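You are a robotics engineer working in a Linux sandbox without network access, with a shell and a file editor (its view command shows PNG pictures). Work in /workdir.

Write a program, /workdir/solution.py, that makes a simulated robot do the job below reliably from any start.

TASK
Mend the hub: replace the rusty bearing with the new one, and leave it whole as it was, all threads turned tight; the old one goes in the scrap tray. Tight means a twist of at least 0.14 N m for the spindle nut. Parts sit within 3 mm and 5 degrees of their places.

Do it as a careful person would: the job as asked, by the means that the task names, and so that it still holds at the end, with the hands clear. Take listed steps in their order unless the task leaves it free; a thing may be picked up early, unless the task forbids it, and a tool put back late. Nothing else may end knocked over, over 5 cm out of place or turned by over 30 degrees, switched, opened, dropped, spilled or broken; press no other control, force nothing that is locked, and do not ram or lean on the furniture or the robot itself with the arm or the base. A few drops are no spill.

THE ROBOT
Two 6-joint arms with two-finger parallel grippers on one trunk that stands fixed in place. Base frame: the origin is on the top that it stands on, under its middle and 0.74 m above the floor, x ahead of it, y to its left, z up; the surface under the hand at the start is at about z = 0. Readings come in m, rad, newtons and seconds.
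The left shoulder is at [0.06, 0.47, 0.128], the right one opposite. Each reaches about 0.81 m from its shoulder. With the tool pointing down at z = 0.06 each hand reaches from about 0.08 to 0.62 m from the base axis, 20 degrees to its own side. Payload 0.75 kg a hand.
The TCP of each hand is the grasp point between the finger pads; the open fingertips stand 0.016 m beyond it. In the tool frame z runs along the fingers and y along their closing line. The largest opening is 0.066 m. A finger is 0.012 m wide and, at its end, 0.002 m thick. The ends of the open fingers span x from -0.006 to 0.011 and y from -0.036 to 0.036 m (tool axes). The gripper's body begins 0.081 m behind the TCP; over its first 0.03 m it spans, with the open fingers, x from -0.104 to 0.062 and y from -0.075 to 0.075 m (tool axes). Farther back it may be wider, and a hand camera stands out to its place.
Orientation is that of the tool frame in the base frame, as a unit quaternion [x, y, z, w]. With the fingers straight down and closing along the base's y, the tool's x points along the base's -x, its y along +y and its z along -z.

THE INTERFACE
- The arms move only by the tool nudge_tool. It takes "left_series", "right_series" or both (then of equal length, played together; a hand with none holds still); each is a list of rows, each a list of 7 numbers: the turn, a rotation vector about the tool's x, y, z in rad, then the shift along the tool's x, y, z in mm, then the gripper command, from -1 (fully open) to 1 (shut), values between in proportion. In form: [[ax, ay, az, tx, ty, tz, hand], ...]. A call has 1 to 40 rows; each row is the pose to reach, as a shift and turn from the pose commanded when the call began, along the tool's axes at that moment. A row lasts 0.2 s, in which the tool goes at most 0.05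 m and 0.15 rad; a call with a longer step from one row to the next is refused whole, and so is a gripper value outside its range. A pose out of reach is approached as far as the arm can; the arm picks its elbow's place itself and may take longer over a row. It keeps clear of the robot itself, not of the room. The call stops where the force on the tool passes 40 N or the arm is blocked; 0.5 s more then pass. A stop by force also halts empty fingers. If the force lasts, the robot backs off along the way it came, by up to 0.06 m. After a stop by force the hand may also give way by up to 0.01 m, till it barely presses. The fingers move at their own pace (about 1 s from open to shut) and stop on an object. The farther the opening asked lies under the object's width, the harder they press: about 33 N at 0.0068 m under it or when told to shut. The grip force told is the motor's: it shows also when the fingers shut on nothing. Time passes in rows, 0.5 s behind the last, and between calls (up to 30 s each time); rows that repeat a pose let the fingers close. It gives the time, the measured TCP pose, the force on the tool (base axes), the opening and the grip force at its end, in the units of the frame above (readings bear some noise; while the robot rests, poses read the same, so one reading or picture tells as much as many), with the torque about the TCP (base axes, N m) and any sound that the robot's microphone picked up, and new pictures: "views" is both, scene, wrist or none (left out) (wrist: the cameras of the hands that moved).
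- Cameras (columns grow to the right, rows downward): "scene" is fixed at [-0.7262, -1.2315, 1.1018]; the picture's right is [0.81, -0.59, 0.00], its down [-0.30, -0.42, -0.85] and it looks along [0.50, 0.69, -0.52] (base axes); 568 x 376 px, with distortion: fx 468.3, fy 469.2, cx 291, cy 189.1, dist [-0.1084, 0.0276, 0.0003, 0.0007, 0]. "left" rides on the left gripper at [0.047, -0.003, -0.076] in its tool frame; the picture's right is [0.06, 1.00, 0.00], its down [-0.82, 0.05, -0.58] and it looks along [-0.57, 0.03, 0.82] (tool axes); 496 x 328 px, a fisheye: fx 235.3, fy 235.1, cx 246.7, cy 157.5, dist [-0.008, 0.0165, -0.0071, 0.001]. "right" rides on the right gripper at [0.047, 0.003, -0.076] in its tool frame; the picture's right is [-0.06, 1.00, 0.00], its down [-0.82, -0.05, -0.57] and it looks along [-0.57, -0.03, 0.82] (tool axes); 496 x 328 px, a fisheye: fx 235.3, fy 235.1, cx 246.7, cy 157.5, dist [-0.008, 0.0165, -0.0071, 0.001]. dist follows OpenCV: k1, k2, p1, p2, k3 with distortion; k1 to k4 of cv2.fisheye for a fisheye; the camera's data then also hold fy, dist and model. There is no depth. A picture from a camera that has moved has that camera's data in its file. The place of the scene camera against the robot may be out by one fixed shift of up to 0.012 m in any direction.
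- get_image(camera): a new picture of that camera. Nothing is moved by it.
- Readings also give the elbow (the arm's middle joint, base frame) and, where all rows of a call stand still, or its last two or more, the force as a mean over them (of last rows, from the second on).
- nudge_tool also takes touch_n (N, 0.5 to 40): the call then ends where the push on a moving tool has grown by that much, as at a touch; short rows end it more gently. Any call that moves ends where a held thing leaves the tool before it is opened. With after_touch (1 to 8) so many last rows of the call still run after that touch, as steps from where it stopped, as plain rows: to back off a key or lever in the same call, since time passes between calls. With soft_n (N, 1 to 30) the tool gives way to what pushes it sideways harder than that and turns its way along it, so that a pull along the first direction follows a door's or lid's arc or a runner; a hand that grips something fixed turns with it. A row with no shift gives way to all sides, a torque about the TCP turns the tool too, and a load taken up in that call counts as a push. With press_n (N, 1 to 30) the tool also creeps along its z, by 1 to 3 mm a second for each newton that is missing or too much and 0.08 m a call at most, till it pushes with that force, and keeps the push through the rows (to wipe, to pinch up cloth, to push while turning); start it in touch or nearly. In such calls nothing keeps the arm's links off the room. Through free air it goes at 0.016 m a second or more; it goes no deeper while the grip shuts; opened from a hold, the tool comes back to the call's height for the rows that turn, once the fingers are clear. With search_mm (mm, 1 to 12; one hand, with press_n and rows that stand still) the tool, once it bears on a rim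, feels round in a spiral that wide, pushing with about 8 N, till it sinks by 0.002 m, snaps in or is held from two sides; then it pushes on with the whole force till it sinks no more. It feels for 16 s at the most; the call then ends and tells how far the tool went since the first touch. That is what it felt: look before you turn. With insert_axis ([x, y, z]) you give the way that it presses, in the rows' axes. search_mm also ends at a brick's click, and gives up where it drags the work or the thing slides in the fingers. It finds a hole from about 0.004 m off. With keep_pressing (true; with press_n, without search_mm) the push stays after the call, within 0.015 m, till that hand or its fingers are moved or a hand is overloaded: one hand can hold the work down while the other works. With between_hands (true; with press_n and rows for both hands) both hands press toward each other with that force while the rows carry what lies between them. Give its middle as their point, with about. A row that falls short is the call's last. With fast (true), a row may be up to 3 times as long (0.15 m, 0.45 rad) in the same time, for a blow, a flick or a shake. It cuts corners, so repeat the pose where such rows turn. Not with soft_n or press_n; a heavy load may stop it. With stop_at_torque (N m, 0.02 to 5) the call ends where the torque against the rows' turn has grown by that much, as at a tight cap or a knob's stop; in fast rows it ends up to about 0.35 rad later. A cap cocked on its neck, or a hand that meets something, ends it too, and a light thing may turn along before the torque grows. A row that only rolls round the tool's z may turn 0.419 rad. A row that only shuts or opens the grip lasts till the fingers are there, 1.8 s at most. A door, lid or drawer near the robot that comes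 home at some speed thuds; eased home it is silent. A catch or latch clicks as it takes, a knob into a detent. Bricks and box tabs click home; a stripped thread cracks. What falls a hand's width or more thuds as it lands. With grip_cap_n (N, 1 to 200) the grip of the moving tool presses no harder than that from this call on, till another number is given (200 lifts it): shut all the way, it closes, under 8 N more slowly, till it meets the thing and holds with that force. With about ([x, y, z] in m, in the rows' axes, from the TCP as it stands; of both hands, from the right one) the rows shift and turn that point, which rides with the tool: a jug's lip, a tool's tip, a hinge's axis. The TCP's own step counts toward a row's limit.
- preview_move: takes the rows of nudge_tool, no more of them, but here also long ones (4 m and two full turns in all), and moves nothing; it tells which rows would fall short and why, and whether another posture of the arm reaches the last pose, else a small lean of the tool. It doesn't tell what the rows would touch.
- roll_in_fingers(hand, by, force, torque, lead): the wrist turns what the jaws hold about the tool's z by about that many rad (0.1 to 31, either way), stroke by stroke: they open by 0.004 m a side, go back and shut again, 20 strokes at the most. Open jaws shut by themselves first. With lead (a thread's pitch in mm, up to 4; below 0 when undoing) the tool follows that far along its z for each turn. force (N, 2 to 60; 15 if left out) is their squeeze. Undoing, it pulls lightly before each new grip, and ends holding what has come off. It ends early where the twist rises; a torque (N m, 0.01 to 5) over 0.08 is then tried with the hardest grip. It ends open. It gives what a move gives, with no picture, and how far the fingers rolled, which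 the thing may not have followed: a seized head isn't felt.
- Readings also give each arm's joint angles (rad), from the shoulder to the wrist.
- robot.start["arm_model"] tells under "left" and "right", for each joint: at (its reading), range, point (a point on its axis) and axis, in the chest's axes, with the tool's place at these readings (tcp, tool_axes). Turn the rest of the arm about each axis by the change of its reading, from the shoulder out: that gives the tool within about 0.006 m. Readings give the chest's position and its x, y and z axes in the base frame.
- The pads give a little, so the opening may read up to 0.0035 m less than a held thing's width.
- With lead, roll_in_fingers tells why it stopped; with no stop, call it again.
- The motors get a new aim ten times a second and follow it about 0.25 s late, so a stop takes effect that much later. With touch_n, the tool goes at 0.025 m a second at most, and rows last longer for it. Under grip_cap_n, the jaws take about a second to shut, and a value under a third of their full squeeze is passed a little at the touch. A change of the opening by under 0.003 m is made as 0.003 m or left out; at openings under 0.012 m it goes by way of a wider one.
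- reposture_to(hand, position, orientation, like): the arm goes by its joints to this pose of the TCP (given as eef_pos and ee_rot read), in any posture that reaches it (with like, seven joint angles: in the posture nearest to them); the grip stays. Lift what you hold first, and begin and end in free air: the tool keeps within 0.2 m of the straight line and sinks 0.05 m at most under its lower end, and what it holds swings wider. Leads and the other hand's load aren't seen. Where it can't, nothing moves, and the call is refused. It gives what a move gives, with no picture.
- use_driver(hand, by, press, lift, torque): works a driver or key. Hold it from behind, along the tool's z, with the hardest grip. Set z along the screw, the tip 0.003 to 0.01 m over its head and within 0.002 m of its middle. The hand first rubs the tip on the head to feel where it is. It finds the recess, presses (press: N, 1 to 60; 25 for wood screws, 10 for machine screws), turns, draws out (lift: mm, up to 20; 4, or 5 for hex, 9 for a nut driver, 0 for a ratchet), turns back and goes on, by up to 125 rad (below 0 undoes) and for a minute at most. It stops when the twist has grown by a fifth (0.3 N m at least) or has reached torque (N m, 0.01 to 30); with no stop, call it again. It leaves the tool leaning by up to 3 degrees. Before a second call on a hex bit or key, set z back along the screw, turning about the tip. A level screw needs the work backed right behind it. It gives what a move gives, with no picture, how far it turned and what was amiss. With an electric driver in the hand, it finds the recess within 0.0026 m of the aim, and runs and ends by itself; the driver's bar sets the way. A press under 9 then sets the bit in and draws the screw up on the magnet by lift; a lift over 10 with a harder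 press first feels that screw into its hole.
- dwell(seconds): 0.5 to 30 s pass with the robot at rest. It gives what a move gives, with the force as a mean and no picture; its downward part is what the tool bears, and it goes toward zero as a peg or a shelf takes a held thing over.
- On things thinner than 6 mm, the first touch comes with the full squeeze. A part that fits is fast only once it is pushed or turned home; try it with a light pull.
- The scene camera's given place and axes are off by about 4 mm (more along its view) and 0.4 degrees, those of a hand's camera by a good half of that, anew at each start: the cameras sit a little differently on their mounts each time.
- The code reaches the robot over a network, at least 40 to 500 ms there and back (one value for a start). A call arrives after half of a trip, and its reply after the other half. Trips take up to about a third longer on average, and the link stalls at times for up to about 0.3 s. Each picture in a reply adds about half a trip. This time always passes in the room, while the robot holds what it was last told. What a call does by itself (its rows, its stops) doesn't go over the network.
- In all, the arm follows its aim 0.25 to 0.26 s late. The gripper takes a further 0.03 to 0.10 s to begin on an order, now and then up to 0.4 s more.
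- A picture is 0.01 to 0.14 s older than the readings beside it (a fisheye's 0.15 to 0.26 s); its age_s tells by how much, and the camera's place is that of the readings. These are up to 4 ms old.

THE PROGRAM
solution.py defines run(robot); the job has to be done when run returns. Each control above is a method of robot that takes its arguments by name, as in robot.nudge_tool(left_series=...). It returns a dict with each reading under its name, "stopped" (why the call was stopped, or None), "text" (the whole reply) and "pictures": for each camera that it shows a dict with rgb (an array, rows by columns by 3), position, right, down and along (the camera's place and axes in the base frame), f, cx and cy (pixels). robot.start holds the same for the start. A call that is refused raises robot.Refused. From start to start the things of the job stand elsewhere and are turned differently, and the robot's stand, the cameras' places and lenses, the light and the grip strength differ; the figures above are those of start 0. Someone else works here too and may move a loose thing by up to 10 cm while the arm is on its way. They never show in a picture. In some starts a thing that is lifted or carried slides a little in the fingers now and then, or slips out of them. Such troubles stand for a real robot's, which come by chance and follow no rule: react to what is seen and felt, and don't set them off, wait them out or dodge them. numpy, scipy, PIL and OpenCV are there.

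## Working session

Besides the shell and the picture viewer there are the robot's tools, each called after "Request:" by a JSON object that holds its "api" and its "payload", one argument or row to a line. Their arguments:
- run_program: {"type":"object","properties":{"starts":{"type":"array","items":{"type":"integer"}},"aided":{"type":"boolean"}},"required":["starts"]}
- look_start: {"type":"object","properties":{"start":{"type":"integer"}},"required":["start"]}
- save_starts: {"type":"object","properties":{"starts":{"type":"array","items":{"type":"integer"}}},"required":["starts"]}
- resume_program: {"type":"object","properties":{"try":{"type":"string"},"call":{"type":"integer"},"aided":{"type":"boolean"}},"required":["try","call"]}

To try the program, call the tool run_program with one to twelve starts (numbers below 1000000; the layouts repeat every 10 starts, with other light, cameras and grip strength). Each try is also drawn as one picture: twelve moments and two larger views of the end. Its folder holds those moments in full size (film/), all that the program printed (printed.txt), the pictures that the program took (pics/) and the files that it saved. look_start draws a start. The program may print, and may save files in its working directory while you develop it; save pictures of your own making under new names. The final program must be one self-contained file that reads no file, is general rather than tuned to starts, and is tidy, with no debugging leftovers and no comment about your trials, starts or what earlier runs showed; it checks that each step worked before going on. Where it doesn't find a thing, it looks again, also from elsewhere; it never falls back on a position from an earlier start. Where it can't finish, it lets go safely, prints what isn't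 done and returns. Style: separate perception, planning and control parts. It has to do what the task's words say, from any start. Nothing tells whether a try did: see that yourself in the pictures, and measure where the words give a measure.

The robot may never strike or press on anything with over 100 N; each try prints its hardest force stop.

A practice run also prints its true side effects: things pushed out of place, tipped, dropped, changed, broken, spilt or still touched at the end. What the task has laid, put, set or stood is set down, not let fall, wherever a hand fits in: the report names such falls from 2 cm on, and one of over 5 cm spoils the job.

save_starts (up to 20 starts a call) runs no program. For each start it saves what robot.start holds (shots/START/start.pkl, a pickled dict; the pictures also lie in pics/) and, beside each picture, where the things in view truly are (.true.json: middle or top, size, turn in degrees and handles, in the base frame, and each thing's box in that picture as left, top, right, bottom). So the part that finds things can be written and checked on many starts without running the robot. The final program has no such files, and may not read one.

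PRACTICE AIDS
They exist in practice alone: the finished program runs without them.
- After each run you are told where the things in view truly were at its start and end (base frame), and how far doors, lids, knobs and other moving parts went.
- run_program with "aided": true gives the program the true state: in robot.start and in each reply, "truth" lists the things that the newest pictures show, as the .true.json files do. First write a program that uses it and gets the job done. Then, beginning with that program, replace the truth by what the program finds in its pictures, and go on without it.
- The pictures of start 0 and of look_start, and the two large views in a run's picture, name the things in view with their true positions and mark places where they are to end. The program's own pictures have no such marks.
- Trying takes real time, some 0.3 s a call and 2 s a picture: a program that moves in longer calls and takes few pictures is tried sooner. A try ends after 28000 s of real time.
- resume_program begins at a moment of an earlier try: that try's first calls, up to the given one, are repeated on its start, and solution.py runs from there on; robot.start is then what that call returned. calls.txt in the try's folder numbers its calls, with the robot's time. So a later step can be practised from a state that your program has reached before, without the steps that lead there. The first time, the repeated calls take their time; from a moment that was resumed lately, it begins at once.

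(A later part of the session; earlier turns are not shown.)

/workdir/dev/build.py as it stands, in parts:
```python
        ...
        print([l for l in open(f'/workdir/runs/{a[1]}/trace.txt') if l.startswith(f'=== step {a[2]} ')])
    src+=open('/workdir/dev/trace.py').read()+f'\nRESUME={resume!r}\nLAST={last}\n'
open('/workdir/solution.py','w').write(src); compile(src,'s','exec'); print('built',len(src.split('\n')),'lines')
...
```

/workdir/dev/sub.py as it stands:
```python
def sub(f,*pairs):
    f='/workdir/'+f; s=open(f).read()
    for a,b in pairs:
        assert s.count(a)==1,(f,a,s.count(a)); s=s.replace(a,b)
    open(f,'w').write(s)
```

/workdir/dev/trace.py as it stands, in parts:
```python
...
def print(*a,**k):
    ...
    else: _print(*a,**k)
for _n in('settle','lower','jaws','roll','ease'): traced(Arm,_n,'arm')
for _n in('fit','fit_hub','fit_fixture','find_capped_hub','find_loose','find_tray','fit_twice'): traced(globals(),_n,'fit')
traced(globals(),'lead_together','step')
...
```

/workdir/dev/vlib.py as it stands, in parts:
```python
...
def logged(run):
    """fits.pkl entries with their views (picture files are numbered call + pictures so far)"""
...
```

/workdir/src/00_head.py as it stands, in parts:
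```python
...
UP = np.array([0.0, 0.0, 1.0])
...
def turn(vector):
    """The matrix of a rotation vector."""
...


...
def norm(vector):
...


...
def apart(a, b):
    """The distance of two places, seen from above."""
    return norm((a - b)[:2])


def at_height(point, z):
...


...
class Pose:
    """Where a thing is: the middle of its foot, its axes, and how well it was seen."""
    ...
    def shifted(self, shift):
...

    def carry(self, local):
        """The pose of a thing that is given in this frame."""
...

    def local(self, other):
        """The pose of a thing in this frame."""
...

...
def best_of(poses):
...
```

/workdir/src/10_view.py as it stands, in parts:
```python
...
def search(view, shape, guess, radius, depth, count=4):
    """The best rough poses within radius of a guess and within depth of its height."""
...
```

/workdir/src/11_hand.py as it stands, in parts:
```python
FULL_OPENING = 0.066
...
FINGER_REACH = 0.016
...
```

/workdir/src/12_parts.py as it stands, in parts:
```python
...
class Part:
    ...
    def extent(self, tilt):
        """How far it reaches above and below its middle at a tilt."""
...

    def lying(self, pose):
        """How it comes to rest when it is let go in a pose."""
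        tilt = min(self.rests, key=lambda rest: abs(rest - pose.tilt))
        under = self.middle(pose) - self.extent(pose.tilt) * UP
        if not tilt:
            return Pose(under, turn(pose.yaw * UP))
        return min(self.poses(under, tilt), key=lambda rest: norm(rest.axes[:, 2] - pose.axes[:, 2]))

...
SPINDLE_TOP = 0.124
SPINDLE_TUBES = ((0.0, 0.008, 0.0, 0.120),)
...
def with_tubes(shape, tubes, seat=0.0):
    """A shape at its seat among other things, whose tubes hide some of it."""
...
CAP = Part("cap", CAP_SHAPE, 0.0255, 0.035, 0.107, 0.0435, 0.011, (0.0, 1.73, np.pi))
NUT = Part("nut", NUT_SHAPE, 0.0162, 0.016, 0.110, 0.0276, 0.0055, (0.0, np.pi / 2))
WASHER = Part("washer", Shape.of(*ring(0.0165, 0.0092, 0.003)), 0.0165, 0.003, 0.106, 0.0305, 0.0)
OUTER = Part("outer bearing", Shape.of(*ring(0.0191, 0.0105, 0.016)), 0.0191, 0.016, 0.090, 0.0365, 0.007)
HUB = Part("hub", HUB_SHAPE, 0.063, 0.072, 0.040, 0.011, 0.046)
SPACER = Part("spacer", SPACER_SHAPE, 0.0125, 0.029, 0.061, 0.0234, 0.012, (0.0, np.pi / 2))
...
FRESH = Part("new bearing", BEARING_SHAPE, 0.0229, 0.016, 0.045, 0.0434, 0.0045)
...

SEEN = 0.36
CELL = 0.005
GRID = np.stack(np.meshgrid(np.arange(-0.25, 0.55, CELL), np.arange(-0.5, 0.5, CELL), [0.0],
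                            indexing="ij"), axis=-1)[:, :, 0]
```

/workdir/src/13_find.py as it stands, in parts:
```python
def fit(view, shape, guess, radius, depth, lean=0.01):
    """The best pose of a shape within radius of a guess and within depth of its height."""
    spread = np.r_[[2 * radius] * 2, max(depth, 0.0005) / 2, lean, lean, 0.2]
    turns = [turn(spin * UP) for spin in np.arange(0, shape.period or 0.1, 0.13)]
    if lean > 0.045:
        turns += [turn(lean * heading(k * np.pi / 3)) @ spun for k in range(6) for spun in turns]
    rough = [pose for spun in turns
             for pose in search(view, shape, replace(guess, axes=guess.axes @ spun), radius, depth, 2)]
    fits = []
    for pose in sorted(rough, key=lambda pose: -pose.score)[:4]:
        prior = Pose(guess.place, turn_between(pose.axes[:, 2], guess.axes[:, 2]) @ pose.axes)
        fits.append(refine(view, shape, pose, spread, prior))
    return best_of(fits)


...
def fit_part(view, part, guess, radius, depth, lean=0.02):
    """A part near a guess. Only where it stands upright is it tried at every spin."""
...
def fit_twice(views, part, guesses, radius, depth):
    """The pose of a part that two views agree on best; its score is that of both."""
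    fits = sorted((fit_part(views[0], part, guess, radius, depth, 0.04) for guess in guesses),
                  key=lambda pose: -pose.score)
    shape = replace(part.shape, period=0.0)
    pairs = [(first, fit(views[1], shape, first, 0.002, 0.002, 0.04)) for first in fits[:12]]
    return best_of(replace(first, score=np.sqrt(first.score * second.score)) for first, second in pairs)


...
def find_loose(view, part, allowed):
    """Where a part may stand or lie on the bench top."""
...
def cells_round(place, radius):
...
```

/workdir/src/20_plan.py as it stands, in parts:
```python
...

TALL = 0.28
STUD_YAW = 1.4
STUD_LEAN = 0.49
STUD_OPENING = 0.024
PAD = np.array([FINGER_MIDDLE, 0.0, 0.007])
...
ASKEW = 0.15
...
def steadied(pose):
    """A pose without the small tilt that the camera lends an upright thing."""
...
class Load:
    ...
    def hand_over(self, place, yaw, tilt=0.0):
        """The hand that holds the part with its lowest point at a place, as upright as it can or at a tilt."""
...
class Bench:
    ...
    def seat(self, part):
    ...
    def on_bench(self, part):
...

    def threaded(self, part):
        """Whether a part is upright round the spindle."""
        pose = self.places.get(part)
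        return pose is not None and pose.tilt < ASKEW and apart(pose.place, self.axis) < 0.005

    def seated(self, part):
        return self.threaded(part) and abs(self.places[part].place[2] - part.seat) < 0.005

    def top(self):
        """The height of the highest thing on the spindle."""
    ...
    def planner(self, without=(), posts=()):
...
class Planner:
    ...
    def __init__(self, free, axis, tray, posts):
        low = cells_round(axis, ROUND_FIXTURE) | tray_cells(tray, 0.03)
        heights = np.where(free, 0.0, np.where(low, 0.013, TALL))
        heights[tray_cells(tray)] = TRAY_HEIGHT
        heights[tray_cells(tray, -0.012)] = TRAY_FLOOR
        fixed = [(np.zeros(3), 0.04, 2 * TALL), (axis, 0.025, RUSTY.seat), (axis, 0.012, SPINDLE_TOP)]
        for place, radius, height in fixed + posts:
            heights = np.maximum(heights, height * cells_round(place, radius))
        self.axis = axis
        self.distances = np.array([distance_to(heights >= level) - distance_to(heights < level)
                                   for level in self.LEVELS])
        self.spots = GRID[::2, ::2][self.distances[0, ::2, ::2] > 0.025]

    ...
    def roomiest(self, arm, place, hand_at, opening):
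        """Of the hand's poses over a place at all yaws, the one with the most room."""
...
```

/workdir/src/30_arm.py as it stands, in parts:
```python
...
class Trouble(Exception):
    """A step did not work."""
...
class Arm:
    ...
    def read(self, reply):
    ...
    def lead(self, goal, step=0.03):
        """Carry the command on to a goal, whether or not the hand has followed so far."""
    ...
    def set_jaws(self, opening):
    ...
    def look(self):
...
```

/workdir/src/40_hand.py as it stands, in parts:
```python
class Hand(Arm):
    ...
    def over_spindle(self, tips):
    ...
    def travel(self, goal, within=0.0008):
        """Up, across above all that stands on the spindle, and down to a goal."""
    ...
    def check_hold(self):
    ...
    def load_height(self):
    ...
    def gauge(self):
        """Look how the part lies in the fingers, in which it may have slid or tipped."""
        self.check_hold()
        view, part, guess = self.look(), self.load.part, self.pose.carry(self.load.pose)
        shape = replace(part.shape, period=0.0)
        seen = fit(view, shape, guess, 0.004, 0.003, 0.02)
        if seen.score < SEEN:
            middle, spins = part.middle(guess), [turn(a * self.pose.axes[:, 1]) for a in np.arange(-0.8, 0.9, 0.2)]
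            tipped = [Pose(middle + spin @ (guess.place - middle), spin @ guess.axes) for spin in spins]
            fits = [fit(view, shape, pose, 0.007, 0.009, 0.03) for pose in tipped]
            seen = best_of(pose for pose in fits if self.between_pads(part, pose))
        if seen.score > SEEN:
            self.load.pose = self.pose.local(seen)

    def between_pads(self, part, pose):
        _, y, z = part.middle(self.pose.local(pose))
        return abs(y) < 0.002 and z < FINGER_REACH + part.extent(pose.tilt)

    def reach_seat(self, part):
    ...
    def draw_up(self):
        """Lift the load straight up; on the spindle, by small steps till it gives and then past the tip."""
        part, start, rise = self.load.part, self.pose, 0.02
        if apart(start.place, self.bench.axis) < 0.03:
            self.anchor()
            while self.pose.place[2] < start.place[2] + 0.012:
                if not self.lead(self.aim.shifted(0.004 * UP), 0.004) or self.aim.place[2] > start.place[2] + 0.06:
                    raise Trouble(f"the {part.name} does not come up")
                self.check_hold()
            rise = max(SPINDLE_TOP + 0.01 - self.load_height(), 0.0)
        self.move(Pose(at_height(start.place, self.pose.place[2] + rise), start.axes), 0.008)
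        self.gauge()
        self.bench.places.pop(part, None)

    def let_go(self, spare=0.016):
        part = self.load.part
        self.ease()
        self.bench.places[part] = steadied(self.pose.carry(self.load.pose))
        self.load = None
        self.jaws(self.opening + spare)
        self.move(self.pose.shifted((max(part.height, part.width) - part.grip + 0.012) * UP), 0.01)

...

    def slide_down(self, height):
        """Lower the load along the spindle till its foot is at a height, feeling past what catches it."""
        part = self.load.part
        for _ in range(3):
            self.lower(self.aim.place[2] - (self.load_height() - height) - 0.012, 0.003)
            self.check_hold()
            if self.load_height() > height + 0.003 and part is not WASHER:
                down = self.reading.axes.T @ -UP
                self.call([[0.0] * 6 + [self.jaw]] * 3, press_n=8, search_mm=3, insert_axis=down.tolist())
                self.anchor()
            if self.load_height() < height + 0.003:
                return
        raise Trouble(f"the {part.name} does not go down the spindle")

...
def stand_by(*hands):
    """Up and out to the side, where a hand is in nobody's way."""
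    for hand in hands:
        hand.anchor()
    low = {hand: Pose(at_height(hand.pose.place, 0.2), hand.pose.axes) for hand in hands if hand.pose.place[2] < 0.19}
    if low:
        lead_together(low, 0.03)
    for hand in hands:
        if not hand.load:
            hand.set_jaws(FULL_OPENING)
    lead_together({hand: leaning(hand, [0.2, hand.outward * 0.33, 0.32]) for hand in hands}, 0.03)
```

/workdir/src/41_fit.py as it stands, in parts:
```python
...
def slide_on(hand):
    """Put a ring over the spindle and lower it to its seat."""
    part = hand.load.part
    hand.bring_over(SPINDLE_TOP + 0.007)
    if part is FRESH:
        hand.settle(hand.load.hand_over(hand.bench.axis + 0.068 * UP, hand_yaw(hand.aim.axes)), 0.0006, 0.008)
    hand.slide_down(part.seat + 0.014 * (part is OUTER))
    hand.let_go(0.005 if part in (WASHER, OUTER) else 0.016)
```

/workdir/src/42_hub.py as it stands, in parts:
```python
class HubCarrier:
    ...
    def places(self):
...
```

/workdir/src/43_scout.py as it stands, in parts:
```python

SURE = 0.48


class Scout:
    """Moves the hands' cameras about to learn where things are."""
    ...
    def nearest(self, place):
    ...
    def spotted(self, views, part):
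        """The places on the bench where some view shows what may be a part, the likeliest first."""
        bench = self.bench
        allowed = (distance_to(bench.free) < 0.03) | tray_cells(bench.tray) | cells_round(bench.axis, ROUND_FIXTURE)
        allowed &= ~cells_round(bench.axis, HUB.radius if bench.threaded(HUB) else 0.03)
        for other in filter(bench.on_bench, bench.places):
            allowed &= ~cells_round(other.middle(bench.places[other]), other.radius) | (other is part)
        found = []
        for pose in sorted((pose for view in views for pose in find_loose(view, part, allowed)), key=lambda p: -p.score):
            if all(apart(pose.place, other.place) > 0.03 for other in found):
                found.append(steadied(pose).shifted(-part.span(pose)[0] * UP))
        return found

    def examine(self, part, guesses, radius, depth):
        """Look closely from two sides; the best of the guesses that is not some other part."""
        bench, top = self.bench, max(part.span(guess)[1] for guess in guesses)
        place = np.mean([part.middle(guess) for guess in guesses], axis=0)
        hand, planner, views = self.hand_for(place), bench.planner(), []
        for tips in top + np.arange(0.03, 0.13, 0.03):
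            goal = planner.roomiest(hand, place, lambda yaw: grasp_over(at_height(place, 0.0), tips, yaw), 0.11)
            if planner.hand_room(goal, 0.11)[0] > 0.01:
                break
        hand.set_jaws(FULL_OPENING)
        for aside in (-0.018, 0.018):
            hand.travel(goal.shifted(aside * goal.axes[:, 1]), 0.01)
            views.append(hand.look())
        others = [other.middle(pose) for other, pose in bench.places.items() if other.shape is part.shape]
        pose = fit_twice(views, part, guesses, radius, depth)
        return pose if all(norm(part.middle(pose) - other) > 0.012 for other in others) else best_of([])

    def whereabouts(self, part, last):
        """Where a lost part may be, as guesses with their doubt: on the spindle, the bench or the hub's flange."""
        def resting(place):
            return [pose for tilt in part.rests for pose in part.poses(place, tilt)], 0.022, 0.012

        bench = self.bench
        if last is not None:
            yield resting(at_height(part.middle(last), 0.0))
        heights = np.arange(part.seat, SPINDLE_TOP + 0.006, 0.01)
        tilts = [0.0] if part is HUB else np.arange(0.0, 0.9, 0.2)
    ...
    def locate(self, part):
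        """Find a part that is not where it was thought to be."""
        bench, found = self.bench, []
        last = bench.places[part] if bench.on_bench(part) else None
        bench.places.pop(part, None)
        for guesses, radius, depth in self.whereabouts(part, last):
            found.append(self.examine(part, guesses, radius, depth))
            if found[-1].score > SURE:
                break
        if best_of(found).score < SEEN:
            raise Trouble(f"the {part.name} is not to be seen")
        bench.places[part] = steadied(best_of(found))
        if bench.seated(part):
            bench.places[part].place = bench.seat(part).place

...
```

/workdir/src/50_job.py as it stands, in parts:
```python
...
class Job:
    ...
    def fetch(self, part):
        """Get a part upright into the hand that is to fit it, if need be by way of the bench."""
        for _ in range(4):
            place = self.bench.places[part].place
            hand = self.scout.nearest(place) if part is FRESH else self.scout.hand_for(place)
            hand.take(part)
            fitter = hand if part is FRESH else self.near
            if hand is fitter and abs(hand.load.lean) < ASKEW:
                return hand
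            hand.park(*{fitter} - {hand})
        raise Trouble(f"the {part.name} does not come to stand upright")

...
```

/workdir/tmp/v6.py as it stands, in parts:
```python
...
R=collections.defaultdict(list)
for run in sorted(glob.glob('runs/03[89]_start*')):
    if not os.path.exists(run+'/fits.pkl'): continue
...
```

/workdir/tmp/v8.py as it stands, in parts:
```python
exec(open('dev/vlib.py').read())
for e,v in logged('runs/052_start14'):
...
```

```bash
cd /workdir; cut -c1-170 runs/052_start14/trace.txt | sed -n '/=== step 16/,$p' | grep -v ' \.\. ' | head -90
```

```text
=== step 16 after call 484 fit the outer bearing
 484  > mount outer bearing
 484   > confirm left outer bearing
 488    . settle n1  l [139.7  49.  162.7] off[-0.6 -1.4  2.7] F[  4. -15.   3.] Tz0.01 w0.0659
 489    W four-stud hub [0.14, 0.05, 0.076] tilt 0 yaw -89.0 was [0.241, -0.092, 0.036] -89.0
 489    W small outer bearing [0.141, 0.051, 0.129] tilt 2 yaw -92.0 was [0.242, -0.093, 0.058] -89.0
 489    ~ fit pic 489 P([142.5  48.3  90. ] tilt 0.2 yaw 0 s0.29) 
 489    > locate outer bearing
 489     > examine outer bearing (P([139.8  52.8  90. ] tilt 0.0 yaw 0 s0.00) P([138.2  52.8  93.6] tilt 11.5 yaw 0 s0.00) P([139.1  51.4  93.6] tilt 11.5 yaw 63 s0.00) P
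 493      . settle n1  l [130.8  36.7 215.4] off[-1.   0.2  2.1] F[  1. -12.   3.] Tz0.05 w0.0659
 495      . settle n1  l [152.   66.4 213.9] off[0.  0.1 0.6] F[  3. -16.   6.] Tz-0.01 w0.0659
 496      ~ fit_twice pic 496 P([145.9  49.6 117.8] tilt 22.6 yaw 132 s0.59) uter bearing d[ 4.9 -1.4 -3.2] t2 y-92.0
 496     < examine P([145.9  49.6 117.8] tilt 22.6 yaw 132 s0.59)
 496 Mishap: the outer bearing is not in its place.
 496  > recover outer bearing
 496   > free_hands
 496    > let_down
 496    > clear
 497     . ease n1  l [152.4  67.2 213.9] off[0.4 0.8 0. ] F[ 2. -5.  4.] Tz-0.02 w0.0659
 497    < clear False
 497    > clear
 498     . ease n1  r [ 197.4 -328.5  319.6] off[-0.3  0.7  0.3] F[5. 1. 8.] Tz0.11 w0.0655
 498    < clear False
 498   < free_hands False
 498   > locate outer bearing
 498    > examine outer bearing (P([139.8  52.8  90. ] tilt 0.0 yaw 0 s0.00) P([138.2  52.8  93.6] tilt 11.5 yaw 0 s0.00) P([139.1  51.4  93.6] tilt 11.5 yaw 63 s0.00) P(
 499     . settle n1  l [133.4  36.1 209.9] off[ 1.6 -0.4 -3.4] F[-3. 16. -8.] Tz-0.03 w0.0659
 501     . settle n1  l [150.2  65.4 215.3] off[-1.8 -0.9  2. ] F[  4. -14.   6.] Tz0.04 w0.0659
 502     ~ fit_twice pic 502 P([140.6  53.2 120.2] tilt 0.2 yaw 0 s0.58) uter bearing d[-0.4  2.2 -0.8] t2 y-92.0
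 502    < examine P([140.6  53.2 120.2] tilt 0.2 yaw 0 s0.58)
 502  > mount outer bearing
 502   > fetch outer bearing
 502    > take outer bearing
 502     > reach_for outer bearing
 502      > grasp left outer bearing P([140.6  53.2 120.2] tilt 0.0 yaw 0 s0.58) 0.0562 ()
 502      < grasp (-0.07046 0)
 506      . settle n1  l [143.3  52.7 199.3] off[ 0.2 -0.4  2.2] F[ 1. -4. -2.] Tz-0.01 w0.0659
 507      ~ fit pic 507 P([140.   53.6 122.3] tilt 0.1 yaw 0 s0.61) uter bearing d[-1.   2.6  1.3] t2 y-92.0
 508      . settle n1  l [142.2  55.1 163.9] off[-0.2  1.7 -0.5] F[ 1. -4.  6.] Tz0.00 w0.0562
 509      ~ fit pic 509 P([139.7  53.7 122.4] tilt 0.2 yaw 0 s0.63) uter bearing d[-1.3  2.7  1.4] t2 y-92.0
 510      . settle n1  l [142.1  53.  144.5] off[-0.1 -0.5 -0.9] F[ 1. -3.  6.] Tz0.02 w0.0562
 510     < reach_for P([139.7  53.7 122.4] tilt 0.2 yaw 0 s0.63)
 511     . jaws n1  l [141.7  52.9 142.7] off[-0.5 -0.6 -2.7] F[ 0. -4.  4.] Tz0.00 w0.0371
 511     > draw_up
 515      > gauge
 516       W small outer bearing [0.141, 0.05, 0.139] tilt 0 yaw -92.0 was [0.141, 0.051, 0.129] -92.0
 516       ~ fit pic 516 P([139.   53.4 134.5] tilt 0.4 yaw -0 s0.34) uter bearing d[-2.   3.4  3.5] t0 y-92.0
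 516       ~ fit pic 516 P([150.2  52.4 131.9] tilt 46.4 yaw 2 s0.44) uter bearing d[9.2 2.4 0.9] t0 y-92.0
 516       ~ fit pic 516 P([149.4  51.8 130.4] tilt 34.5 yaw 1 s0.36) uter bearing d[ 8.4  1.8 -0.6] t0 y-92.0
 516       ~ fit pic 516 P([135.3  53.6 140.2] tilt 22.8 yaw -0 s0.30) uter bearing d[-5.7  3.6  9.2] t0 y-92.0
 516       ~ fit pic 516 P([144.4  52.4 128.3] tilt 11.2 yaw 0 s0.39) uter bearing d[ 3.4  2.4 -2.7] t0 y-92.0
 516       ~ fit pic 516 P([139.7  53.2 131. ] tilt 0.4 yaw 0 s0.58) uter bearing d[-1.3  3.2  0. ] t0 y-92.0
 516       ~ fit pic 516 P([135.4  53.8 135. ] tilt 11.3 yaw 1 s0.41) uter bearing d[-5.6  3.8  4. ] t0 y-92.0
 516       ~ fit pic 516 P([137.8  50.8 135.5] tilt 22.8 yaw -1 s0.26) uter bearing d[-3.2  0.8  4.5] t0 y-92.0
 516       ~ fit pic 516 P([142.9  52.8 137. ] tilt 34.3 yaw 1 s0.23) uter bearing d[1.9 2.8 6. ] t0 y-92.0
 516       ~ fit pic 516 P([141.1  58.9 137.3] tilt 46.0 yaw 1 s0.13) uter bearing d[0.1 8.9 6.3] t0 y-92.0
 516   < fetch left
 516   > slide_on
 516    > bring_over 0.131
 520     . settle n1  l [139.9  51.5 153.4] off[-0.3  0.8 -1.7] F[ 1. -4.  6.] Tz0.04 w0.0371
 520     > gauge
 521      W small outer bearing [0.14, 0.05, 0.137] tilt 1 yaw -167.0 was [0.141, 0.05, 0.139] -92.0
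 521      ~ fit pic 521 P([139.6  53.7 129.6] tilt 0.4 yaw -75 s0.59) uter bearing d[-0.4  3.7  0.6] t1 y-167.0
 526     . settle n5  l [140.   49.6 155.8] off[-0.  -1.1  1.2] F[ 0. -4.  6.] Tz-0.01 w0.0371
 526    > slide_down 0.104
 538     . lower n12 True l [140.7  51.  124.8] off[0.7 0.3 6.2] F[ 0. -7. 18.] Tz0.01 w0.0371
 538    > let_go 0.005
 539     . ease n1  l [140.6  51.  124.8] off[-0.1  0.   0. ] F[-0. -3. -3.] Tz0.03 w0.0371
 540     . jaws n1  l [140.5  50.8 125. ] off[-0.2 -0.2  0.2] F[ 0. -6.  3.] Tz-0.01 w0.0378
 541   > confirm left outer bearing
 542    . settle n1  l [139.8  51.8 156.2] off[-0.5  1.4 -3.8] F[  1.  -3. -20.] Tz0.02 w0.0378
 543    W bearing spacer [0.14, 0.05, 0.106] tilt 1 yaw -92.0 was [0.14, 0.05, 0.075] -92.0
 543    W four-stud hub [0.14, 0.051, 0.107] tilt 3 yaw -92.0 was [0.14, 0.05, 0.076] -89.0
 543    W small outer bearing [0.14, 0.051, 0.139] tilt 0 yaw -167.0 was [0.14, 0.05, 0.137] -167.0
 543    ~ fit pic 543 P([136.8  51.6  90.2] tilt 0.1 yaw 0 s0.18) aring spacer d[-3.2  1.6 -1.8] t1 y-92.0 | our-stud hub d[-3.2  0.6 19.2] t3 y-92.0
 543    > locate outer bearing
 543     > examine outer bearing (P([139.8  52.8  90. ] tilt 0.0 yaw 0 s0.00) P([138.2  52.8  93.6] tilt 11.5 yaw 0 s0.00) P([139.1  51.4  93.6] tilt 11.5 yaw 63 s0.00) P
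 547      . settle n1  l [130.9  36.8 211.2] off[-0.9  0.3 -2.1] F[-2.  9. -4.] Tz-0.02 w0.0659
 549      . settle n1  l [152.1  66.6 217.1] off[0.1 0.3 3.8] F[  3. -15.   6.] Tz0.04 w0.0659
 550      ~ fit_twice pic 550 P([146.8  57.2 100.7] tilt 34.2 yaw -138 s0.33) aring spacer d[6.8 7.2 8.7] t1 y-92.0
 550     < examine P([146.8  57.2 100.7] tilt 34.2 yaw -138 s0.33)
 550     > survey
 559     < survey (   )
 559     > spotted (   ) outer bearing
 559      ~ find_loose pic 559 P([379.  370.   -0.4] tilt 0.0 yaw -0 s0.25) 
 559      ~ find_loose pic 559 P([110.8 301.5  -0.3] tilt 0.0 yaw -0 s0.27) 
 559      ~ find_loose pic 559 P([-35.2 144.2   0.3] tilt 0.0 yaw 0 s0.35) d grease cap d[ -2.2 -18.8  -0.2] t0 y-27.0
 559      ~ find_loose pic 559 P([ 152.5 -428.    -0. ] tilt 0.0 yaw -0 s0.18) 
 559     < spotted (P([-35.2 144.2   0. ] tilt 0.0 yaw 0 s0.35) P([110.8 301.5   0. ] tilt 0.0 yaw -0 s0.27) P([ 25.3 292.    0. ] tilt 0.0 yaw -0 s0.27) P([379. 370.   0
 559     > examine outer bearing (P([-35.2 144.2   0. ] tilt 0.0 yaw 0 s0.00)) 0.022 0.012
```

```bash
cd /workdir; cat > tmp/p1.py <<'EOF'
exec(open('dev/sub.py').read())
sub('src/13_find.py',
("max(depth, 0.0005) / 2, lean","max(depth, 0.0005), lean"),
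("""    rough = [pose for spun in turns
             for pose in search(view, shape, replace(guess, axes=guess.axes @ spun), radius, depth, 2)]
""","""    rough = [pose for spun in turns for pose in search(view, shape, replace(guess, axes=guess.axes @ spun), radius, depth)]
"""))
EOF
python3 tmp/v3.py; python3 tmp/p1.py; echo; python3 tmp/v3.py
```

```text
('cap', 'held') 17 old 0.54 0.63 new 0.54 0.62 rms [0.02 0.01 0.01] max [0.07 0.02 0.03]
('cap', 'table') 10 old 0.6 0.65 new 0.6 0.65 rms [0.01 0.01 0.04] max [0.02 0.02 0.09]
('new bearing', 'held') 19 old 0.38 0.58 new 0.38 0.58 rms [0.   0.01 0.01] max [0.01 0.02 0.02]
('new bearing', 'table') 27 old 0.12 0.59 new 0.12 0.59 rms [0.   0.   0.01] max [0.   0.01 0.02]
('nut', 'held') 17 old 0.38 0.46 new 0.35 0.43 rms [0.17 0.2  0.28] max [0.38 0.41 0.46]
('nut', 'table') 12 old 0.57 0.63 new 0.51 0.56 rms [0.2  0.13 0.54] max [0.45 0.33 1.18]
('spacer', 'held') 19 old 0.53 0.58 new 0.51 0.57 rms [0.02 0.04 0.05] max [0.06 0.11 0.17]
('spacer', 'table') 18 old 0.57 0.74 new 0.58 0.73 rms [0.03 0.03 0.07] max [0.06 0.07 0.17]
('washer', 'held') 19 old 0.35 0.49 new 0.35 0.49 rms [0.01 0.01 0.01] max [0.04 0.02 0.05]
('washer', 'table') 14 old 0.81 0.87 new 0.81 0.87 rms [0. 0. 0.] max [0.   0.   0.01]

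('cap', 'held') 17 old 0.54 0.63 new 0.54 0.62 rms [0.02 0.02 0.06] max [0.04 0.04 0.1 ]
('cap', 'table') 10 old 0.6 0.65 new 0.6 0.65 rms [0.02 0.02 0.27] max [0.05 0.04 0.71]
('new bearing', 'held') 19 old 0.38 0.58 new 0.43 0.58 rms [0.19 0.38 0.59] max [0.8  1.65 2.53]
('new bearing', 'table') 27 old 0.12 0.59 new 0.12 0.59 rms [0.2  0.26 1.  ] max [1.03 1.36 5.14]
('nut', 'held') 17 old 0.38 0.46 new 0.35 0.44 rms [0.32 0.17 0.59] max [0.66 0.41 1.12]
('nut', 'table') 12 old 0.57 0.63 new 0.51 0.56 rms [0.24 0.19 0.74] max [0.57 0.48 1.31]
('spacer', 'held') 19 old 0.53 0.58 new 0.51 0.57 rms [0.07 0.16 0.47] max [0.22 0.46 1.42]
('spacer', 'table') 18 old 0.57 0.74 new 0.57 0.73 rms [0.04 0.03 0.12] max [0.1  0.08 0.23]
('washer', 'held') 19 old 0.35 0.49 new 0.35 0.5 rms [0.08 0.19 0.41] max [0.25 0.51 1.03]
('washer', 'table') 14 old 0.81 0.87 new 0.81 0.87 rms [0.01 0.02 0.06] max [0.02 0.05 0.12]
```

```bash
cd /workdir; cat > tmp/v4.py <<'EOF'
exec(open('dev/vlib.py').read())
import collections
R=collections.defaultdict(list)
order=[FRESH,SPACER,OUTER,WASHER,NUT,CAP]
for run in sorted(glob.glob('runs/03[89]_start*')):
    for e,v in logged(run):
        if e['name']!='fit' or tuple(e['args'][2:4])!=(0.003,0.006): continue
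        g=Pose(**e['args'][1]); top=[p for p in order if abs(p.seat-g.place[2])<1e-4][0]
        for part in order[order.index(top):order.index(top)+2]:
            s=Pose(at_height(g.place,part.seat))
            p=fit(v,with_tubes(part.shape,SPINDLE_TUBES,part.seat),s,0.003,0.006,0.03)
            R[order.index(top),top.name,part.name].append([p.score,*(1000*(p.place-s.place)),np.degrees(p.tilt)])
for k,r in sorted(R.items()):
    r=np.array(r); print(k[1:],len(r),'score',np.percentile(r[:,0],[0,10,50,90,100]).round(2),'mean',r[:,1:].mean(0).round(1),'sd',r[:,1:].std(0).round(1),'max',np.abs(r[:,1:]).max(0).round(1))
EOF
python3 tmp/v4.py
```

```text
(no output)
```

```bash
cd /workdir; python3 - <<'EOF'
exec(open('dev/sub.py').read())
sub('src/13_find.py',
("max(depth, 0.0005), lean","max(depth, 0.0005) / 2, lean"),
("""    rough = [pose for spun in turns for pose in search(view, shape, replace(guess, axes=guess.axes @ spun), radius, depth)]
""","""    rough = [pose for spun in turns
             for pose in search(view, shape, replace(guess, axes=guess.axes @ spun), radius, depth)]
"""))
EOF
grep -n "def confirm" -A16 tmp/src_038/*.py | head -40; grep -n "confirm\|check" runs/038_start0/trace.txt | head
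```

```text
grep: runs/038_start0/trace.txt: No such file or directory
```

```bash
cd /workdir; ls runs/038_start0 runs/039_start11; grep -n "SPINDLE_TUBES" tmp/src_038/*.py | tail -5; grep -n "seated" -B3 -A10 tmp/src_038/50*.py | head -60
```

```text
runs/038_start0:
calls.txt
film
film.png
fits.pkl
pics
printed.txt
solution.py
state_00.pkl
state_01.pkl
state_02.pkl
state_03.pkl
state_04.pkl
state_05.pkl
state_06.pkl
state_07.pkl
state_08.pkl
state_09.pkl
state_10.pkl
state_11.pkl
state_12.pkl

runs/039_start11:
calls.txt
film
film.png
fits.pkl
pics
printed.txt
solution.py
state_00.pkl
state_01.pkl
state_02.pkl
state_03.pkl
state_04.pkl
state_05.pkl
state_06.pkl
state_07.pkl
state_08.pkl
state_09.pkl
state_10.pkl
state_11.pkl
state_12.pkl
trace.txt
tmp/src_038/12_parts.py:16:SPINDLE_TUBES = ((0.0, 0.008, 0.0, 0.120),)
tmp/src_038/12_parts.py:63:FIXTURE_TUBES = [(0.0, 0.022, 0.0, 0.045), *SPINDLE_TUBES]grep: tmp/src_038/50*.py: No such file or directory
```

```bash
cd /workdir; grep -n "^=== step\|~ fit\|> " runs/039_start11/trace.txt | cut -c1-150 | sed -n '/step 8/,$p' | head -70
```

```text
367:=== step 8 after call 356 time 547.5
368: 356  > fit_spacer
369: 356   > fit_ring spacer
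370: 356    > pick_up right spacer
372: 361     ~ fit pic 361 P([ 240.2 -360.4   -1.6] tilt 0.3 yaw 0 s0.72) aring spacer d[-4.8 -5.4 -1.6] t0 y133.0
374: 363     ~ fit pic 363 P([ 239.6 -359.9   -0.8] tilt 0.3 yaw -0 s0.69) aring spacer d[-5.4 -4.9 -0.8] t0 y133.0
377: 368    > bring_over right 0.13
379: 372     > gauge right
380: 373      ~ fit pic 373 P([135.4 -51.5 132.2] tilt 0.8 yaw 139 s0.63) aring spacer d[-3.6 -2.5  0.2] t0 y-87.0
382: 376    > slide_down right 0.061
408: 400    > let_go right 0.016
412:=== step 9 after call 403 time None
413: 403  > refit_hub
414: 403   > grip_hub P([ 161.8 -188.6    0. ] tilt 0.0 yaw -42 s0.00)
415: 403    > stand_by right
417: 408    ~ fit_hub pic 408 P([ 161.6 -187.9   -0.9] tilt 0.4 yaw 40 s0.63) our-stud hub d[-4.4 -1.9 -0.9] t0 y-94.0
419: 411    ~ fit_hub pic 411 P([ 161.7 -190.    -0.9] tilt 0.8 yaw 42 s0.62) our-stud hub d[-4.3 -4.  -0.9] t0 y-94.0
421: 413    ~ fit_hub pic 413 P([ 163.1 -188.     0.3] tilt 0.6 yaw 40 s0.50) our-stud hub d[-2.9 -2.   0.3] t0 y-94.0
423: 415    ~ fit_hub pic 415 P([ 161.4 -189.4   -0.6] tilt 0.6 yaw 42 s0.49) our-stud hub d[-4.6 -3.4 -0.6] t0 y-94.0
450: 444   > release_hub
453: 449   > stand_by left right
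454:=== step 10 after call 451 time 783.1
455: 451  > fit_washer
456: 451   > fit_ring washer
457: 451    > pick_up right washer
459: 454     ~ fit pic 454 P([ 211.7 -300.2    0.4] tilt 0.1 yaw 0 s0.82) indle washer d[-5.3 -3.2 -0.1] t0 y-68.0
461: 456     ~ fit pic 456 P([ 211.4 -299.7    1.3] tilt 0.2 yaw -0 s0.81) indle washer d[-5.6 -2.7  0.8] t0 y-68.0
469: 463    > bring_over right 0.13
471: 467     > gauge right
472: 468      ~ fit pic 468 P([135.7 -52.  131.7] tilt 0.7 yaw 152 s0.51) indle washer d[-4.3 -4.   2.2] t1 y85.0
474: 469    > slide_down right 0.106
485: 478    > let_go right 0.005
489:=== step 11 after call 481 time None
490: 481  > fit_nut
491: 481   > pick_up right nut
493: 486    ~ fit pic 486 P([ -19.6 -238.4    1.8] tilt 0.1 yaw 3 s0.58) spindle nut d[-5.6 -1.4  1.8] t0 y-58.0
495: 488    ~ fit pic 488 P([ -19.9 -238.4    2.4] tilt 0.1 yaw 64 s0.60) spindle nut d[-5.9 -1.4  2.4] t0 y-58.0
498: 492   > run_nut_on
499: 492    > bring_over right 0.13 2.961
501: 496     > gauge right
502: 497      ~ fit pic 497 P([135.6 -51.1 131. ] tilt 0.5 yaw -100 s0.47) spindle nut d[-3.4 -3.1  2. ] t1 y138.0
504: 498    > slide_down right 0.119
573: 569    > tighten right
591: 585    > let_go right
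595:=== step 12 after call 588 time None
596: 588  > fit_cap
597: 588   > pick_up right cap
599: 593    ~ fit pic 593 P([  81.4 -269.4    0.3] tilt 0.4 yaw 0 s0.67) d grease cap d[-3.6 -2.4 -0.2] t0 y-130.0
601: 595    ~ fit pic 595 P([  81.  -269.2    0.7] tilt 0.4 yaw 0 s0.62) d grease cap d[-4.  -2.2  0.2] t0 y-130.0
604: 599   > bring_over right 0.13
606: 603    > gauge right
607: 604     ~ fit pic 604 P([137.2 -51.4 131.2] tilt 0.4 yaw -140 s0.65) spindle nut d[-2.8 -1.4 21.2] t0 y137.0 | d grease cap d[-3.8 -3.4  1.7] t0 
618: 614   > press_home right
624: 618   > let_go right
628: 621   > stand_by right
```

```bash
cd /workdir; python3 - <<'EOF'
exec(open('dev/sub.py').read())
sub('src/12_parts.py',
('''    def lying(self, pose):''','''    def merit(self, pose):
        """How well it was seen, less something for a tilt at which it cannot rest: a ring's tilt is ambiguous."""
        return pose.score - 0.2 * min(abs(pose.tilt - rest) for rest in self.rests)

    def lying(self, pose):'''),
("SEEN = 0.36\n","SEEN = 0.36\nSURE = 0.48\n"))
sub('src/13_find.py',
('''    fits = sorted((fit_part(views[0], part, guess, radius, depth, 0.04) for guess in guesses),
                  key=lambda pose: -pose.score)
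    shape = replace(part.shape, period=0.0)
    pairs = [(first, fit(views[1], shape, first, 0.002, 0.002, 0.04)) for first in fits[:12]]
    return best_of(replace(first, score=np.sqrt(first.score * second.score)) for first, second in pairs)
''','''    fits = sorted((fit_part(views[0], part, guess, radius, depth, 0.04) for guess in guesses), key=part.merit)
    shape = replace(part.shape, period=0.0)
    pairs = [(first, fit(views[1], shape, first, 0.003, 0.002, 0.04)) for first in fits[-12:]]
    return max((replace(first, score=np.sqrt(first.score * second.score)) for first, second in pairs), key=part.merit)


def fit_held(view, part, guess, hand):
    """A part in the fingers of a hand: near a guess, unless it is seen much better slid or tipped."""
    shape, middle = replace(part.shape, period=0.0), part.middle(guess)
    fits = [(0.0, fit(view, shape, guess, 0.004, 0.003, 0.02))]
    for angle in np.arange(-4, 5) * 0.2 if fits[0][1].score < SURE else []:
        spin = turn(angle * hand.axes[:, 1])
        pose = fit(view, shape, Pose(middle + spin @ (guess.place - middle), spin @ guess.axes), 0.007, 0.009, 0.03)
        _, y, z = part.middle(hand.local(pose))
        if abs(y) < 0.002 and z < FINGER_REACH + part.extent(pose.tilt):
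            fits.append((0.08 + 0.2 * abs(angle), pose))
    return max(fits, key=lambda entry: entry[1].score - entry[0])[1]
'''))
sub('src/40_hand.py',
('''        view, part, guess = self.look(), self.load.part, self.pose.carry(self.load.pose)
        shape = replace(part.shape, period=0.0)
        seen = fit(view, shape, guess, 0.004, 0.003, 0.02)
        if seen.score < SEEN:
            middle, spins = part.middle(guess), [turn(a * self.pose.axes[:, 1]) for a in np.arange(-0.8, 0.9, 0.2)]
            tipped = [Pose(middle + spin @ (guess.place - middle), spin @ guess.axes) for spin in spins]
            fits = [fit(view, shape, pose, 0.007, 0.009, 0.03) for pose in tipped]
            seen = best_of(pose for pose in fits if self.between_pads(part, pose))
        if seen.score > SEEN:
            self.load.pose = self.pose.local(seen)

    def between_pads(self, part, pose):
        _, y, z = part.middle(self.pose.local(pose))
        return abs(y) < 0.002 and z < FINGER_REACH + part.extent(pose.tilt)
''','''        seen = fit_held(self.look(), self.load.part, self.pose.carry(self.load.pose), self.pose)
        if seen.score > SEEN:
            self.load.pose = self.pose.local(seen)
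'''),
('''                if not self.lead(self.aim.shifted(0.004 * UP), 0.004) or self.aim.place[2] > start.place[2] + 0.06:
                    raise Trouble(f"the {part.name} does not come up")
                self.check_hold()
''','''                moved = self.lead(self.aim.shifted(0.004 * UP), 0.004)
                self.check_hold()
                if not moved or self.aim.place[2] > start.place[2] + 0.06:
                    raise Trouble(f"the {part.name} does not come up")
'''),
('''        part = self.load.part
        goal = self.bench.planner().roomiest(self, spot, lambda yaw: self.load.hand_over(spot, yaw), self.opening + 0.016)
''','''        part = self.load.part
        goal = self.bench.planner().roomiest(self, spot, partial(self.load.hand_over, spot), self.opening + 0.016)
'''),
('''    def slide_down(self, height):''','''    def slide_down(self, height, beyond=0.012):'''),
('''(self.load_height() - height) - 0.012, 0.003)''','''(self.load_height() - height) - beyond, 0.003)'''))
sub('src/41_fit.py',
('''    hand.slide_down(part.seat + 0.014 * (part is OUTER))
    hand.let_go(0.005 if part in (WASHER, OUTER) else 0.016)
''','''    if part is OUTER:
        hand.slide_down(HUB.seat + HUB.height - part.grip + 0.004, 0.0)
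    else:
        hand.slide_down(part.seat)
    hand.let_go(0.005 if part in (WASHER, OUTER) else 0.016)
'''))
sub('src/43_scout.py',
('''SURE = 0.48


''',''),
('''        allowed &= ~cells_round(bench.axis, HUB.radius if bench.threaded(HUB) else 0.03)
''','''        allowed &= ~cells_round(bench.axis, HUB.radius if bench.threaded(HUB) else 0.03) & ~cells_round(np.zeros(3), 0.05)
'''),
('''        found = []
        for pose in sorted((pose for view in views for pose in find_loose(view, part, allowed)), key=lambda p: -p.score):
''','''        poses, found = [pose for view in views for pose in find_loose(view, part, allowed)], []
        for pose in sorted(poses, key=lambda pose: -pose.score):
'''),
('''        others = [other.middle(pose) for other, pose in bench.places.items() if other.shape is part.shape]
        pose = fit_twice(views, part, guesses, radius, depth)
        return pose if all(norm(part.middle(pose) - other) > 0.012 for other in others) else best_of([])
''','''        pose = fit_twice(views, part, guesses, radius, depth)
        others = [other for other in bench.places if other.shape is part.shape or bench.on_bench(other) and other is not HUB]
        mistaken = any(norm(part.middle(pose) - other.middle(bench.places[other])) < other.radius for other in others)
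        return best_of([]) if mistaken else pose

    def see_seat(self, hand, part):
        """Look closely for a part in its place on the spindle."""
        hand.set_jaws(FULL_OPENING)
        hand.travel(hand.over_spindle(max(SPINDLE_TOP, part.seat + part.height) + 0.02), 0.003)
        shape = with_tubes(part.shape, SPINDLE_TUBES, part.seat)
        return fit(hand.look(), shape, self.bench.seat(part), 0.003, 0.006, 0.03)
'''),
('''        bench, found = self.bench, []
        last = bench.places[part] if bench.on_bench(part) else None
        bench.places.pop(part, None)
        for guesses, radius, depth in self.whereabouts(part, last):
            found.append(self.examine(part, guesses, radius, depth))
            if found[-1].score > SURE:
                break
        if best_of(found).score < SEEN:
            raise Trouble(f"the {part.name} is not to be seen")
        bench.places[part] = steadied(best_of(found))
''','''        bench, best = self.bench, best_of([])
        last = bench.places[part] if bench.on_bench(part) else None
        bench.places.pop(part, None)
        for guesses, radius, depth in self.whereabouts(part, last):
            with suppress(Trouble):
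                pose = self.examine(part, guesses, radius, depth)
                if pose.score < SURE and bench.in_seat(part, pose):
                    pose = self.see_seat(self.nearest(bench.axis), part)
                best = max(best, pose, key=part.merit)
            if part.merit(best) > SURE:
                break
        if best.score < SEEN:
            raise Trouble(f"the {part.name} is not to be seen")
        bench.places[part] = steadied(best)
'''),
('''        hand.set_jaws(FULL_OPENING)
        hand.travel(hand.over_spindle(max(SPINDLE_TOP, part.seat + part.height) + 0.02), 0.003)
        bench.places[part] = fit(hand.look(), with_tubes(part.shape, SPINDLE_TUBES, part.seat), bench.seat(part),
                                 0.003, 0.006, 0.03)
''','''        bench.places[part] = self.see_seat(hand, part)
'''))
sub('src/20_plan.py',
('''    def threaded(self, part):
        """Whether a part is upright round the spindle."""
        pose = self.places.get(part)
        return pose is not None and pose.tilt < ASKEW and apart(pose.place, self.axis) < 0.005

    def seated(self, part):
        return self.threaded(part) and abs(self.places[part].place[2] - part.seat) < 0.005
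''','''    def in_line(self, pose):
        return pose.tilt < ASKEW and apart(pose.place, self.axis) < 0.005

    def in_seat(self, part, pose):
        return self.in_line(pose) and abs(pose.place[2] - part.seat) < 0.005

    def threaded(self, part):
        """Whether a part is upright round the spindle."""
        return part in self.places and self.in_line(self.places[part])

    def seated(self, part):
        return part in self.places and self.in_seat(part, self.places[part])
'''))
sub('src/50_job.py',
('''            place = self.bench.places[part].place
''','''            place, steady = self.bench.places[part].place, self.bench.on_bench(part) or self.bench.seated(part)
'''),
("if hand is fitter and abs","if steady and hand is fitter and abs"))
sub('dev/trace.py',("'find_tray','fit_twice')","'find_tray','fit_twice','fit_held')"))
EOF
python3 dev/build.py dev
```

```text
built 2024 lines
undefined [] unused [] [] long [1659, 1682]
```

```bash
cd /workdir; python3 - <<'EOF'
exec(open('dev/sub.py').read())
sub('src/43_scout.py',
('''        allowed &= ~cells_round(bench.axis, HUB.radius if bench.threaded(HUB) else 0.03) & ~cells_round(np.zeros(3), 0.05)
''','''        allowed &= ~cells_round(bench.axis, HUB.radius if bench.threaded(HUB) else 0.03)
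        allowed &= ~cells_round(MAST, MAST_RADIUS + 0.01)
'''),
('''        others = [other for other in bench.places if other.shape is part.shape or bench.on_bench(other) and other is not HUB]
        mistaken = any(norm(part.middle(pose) - other.middle(bench.places[other])) < other.radius for other in others)
        return best_of([]) if mistaken else pose
''','''        for other, known in bench.places.items():
            alike = other.shape is part.shape or bench.on_bench(other) and other is not HUB
            if alike and norm(part.middle(pose) - other.middle(known)) < other.radius:
                return best_of([])
        return pose
'''))
sub('src/20_plan.py',("TALL = 0.28\n","TALL = 0.28\nMAST = np.zeros(3)\nMAST_RADIUS = 0.04\n"),
("fixed = [(np.zeros(3), 0.04, 2 * TALL)","fixed = [(MAST, MAST_RADIUS, 2 * TALL)"))
EOF
python3 dev/build.py dev
```

```text
built 2029 lines
undefined [] unused [] [] long []
```

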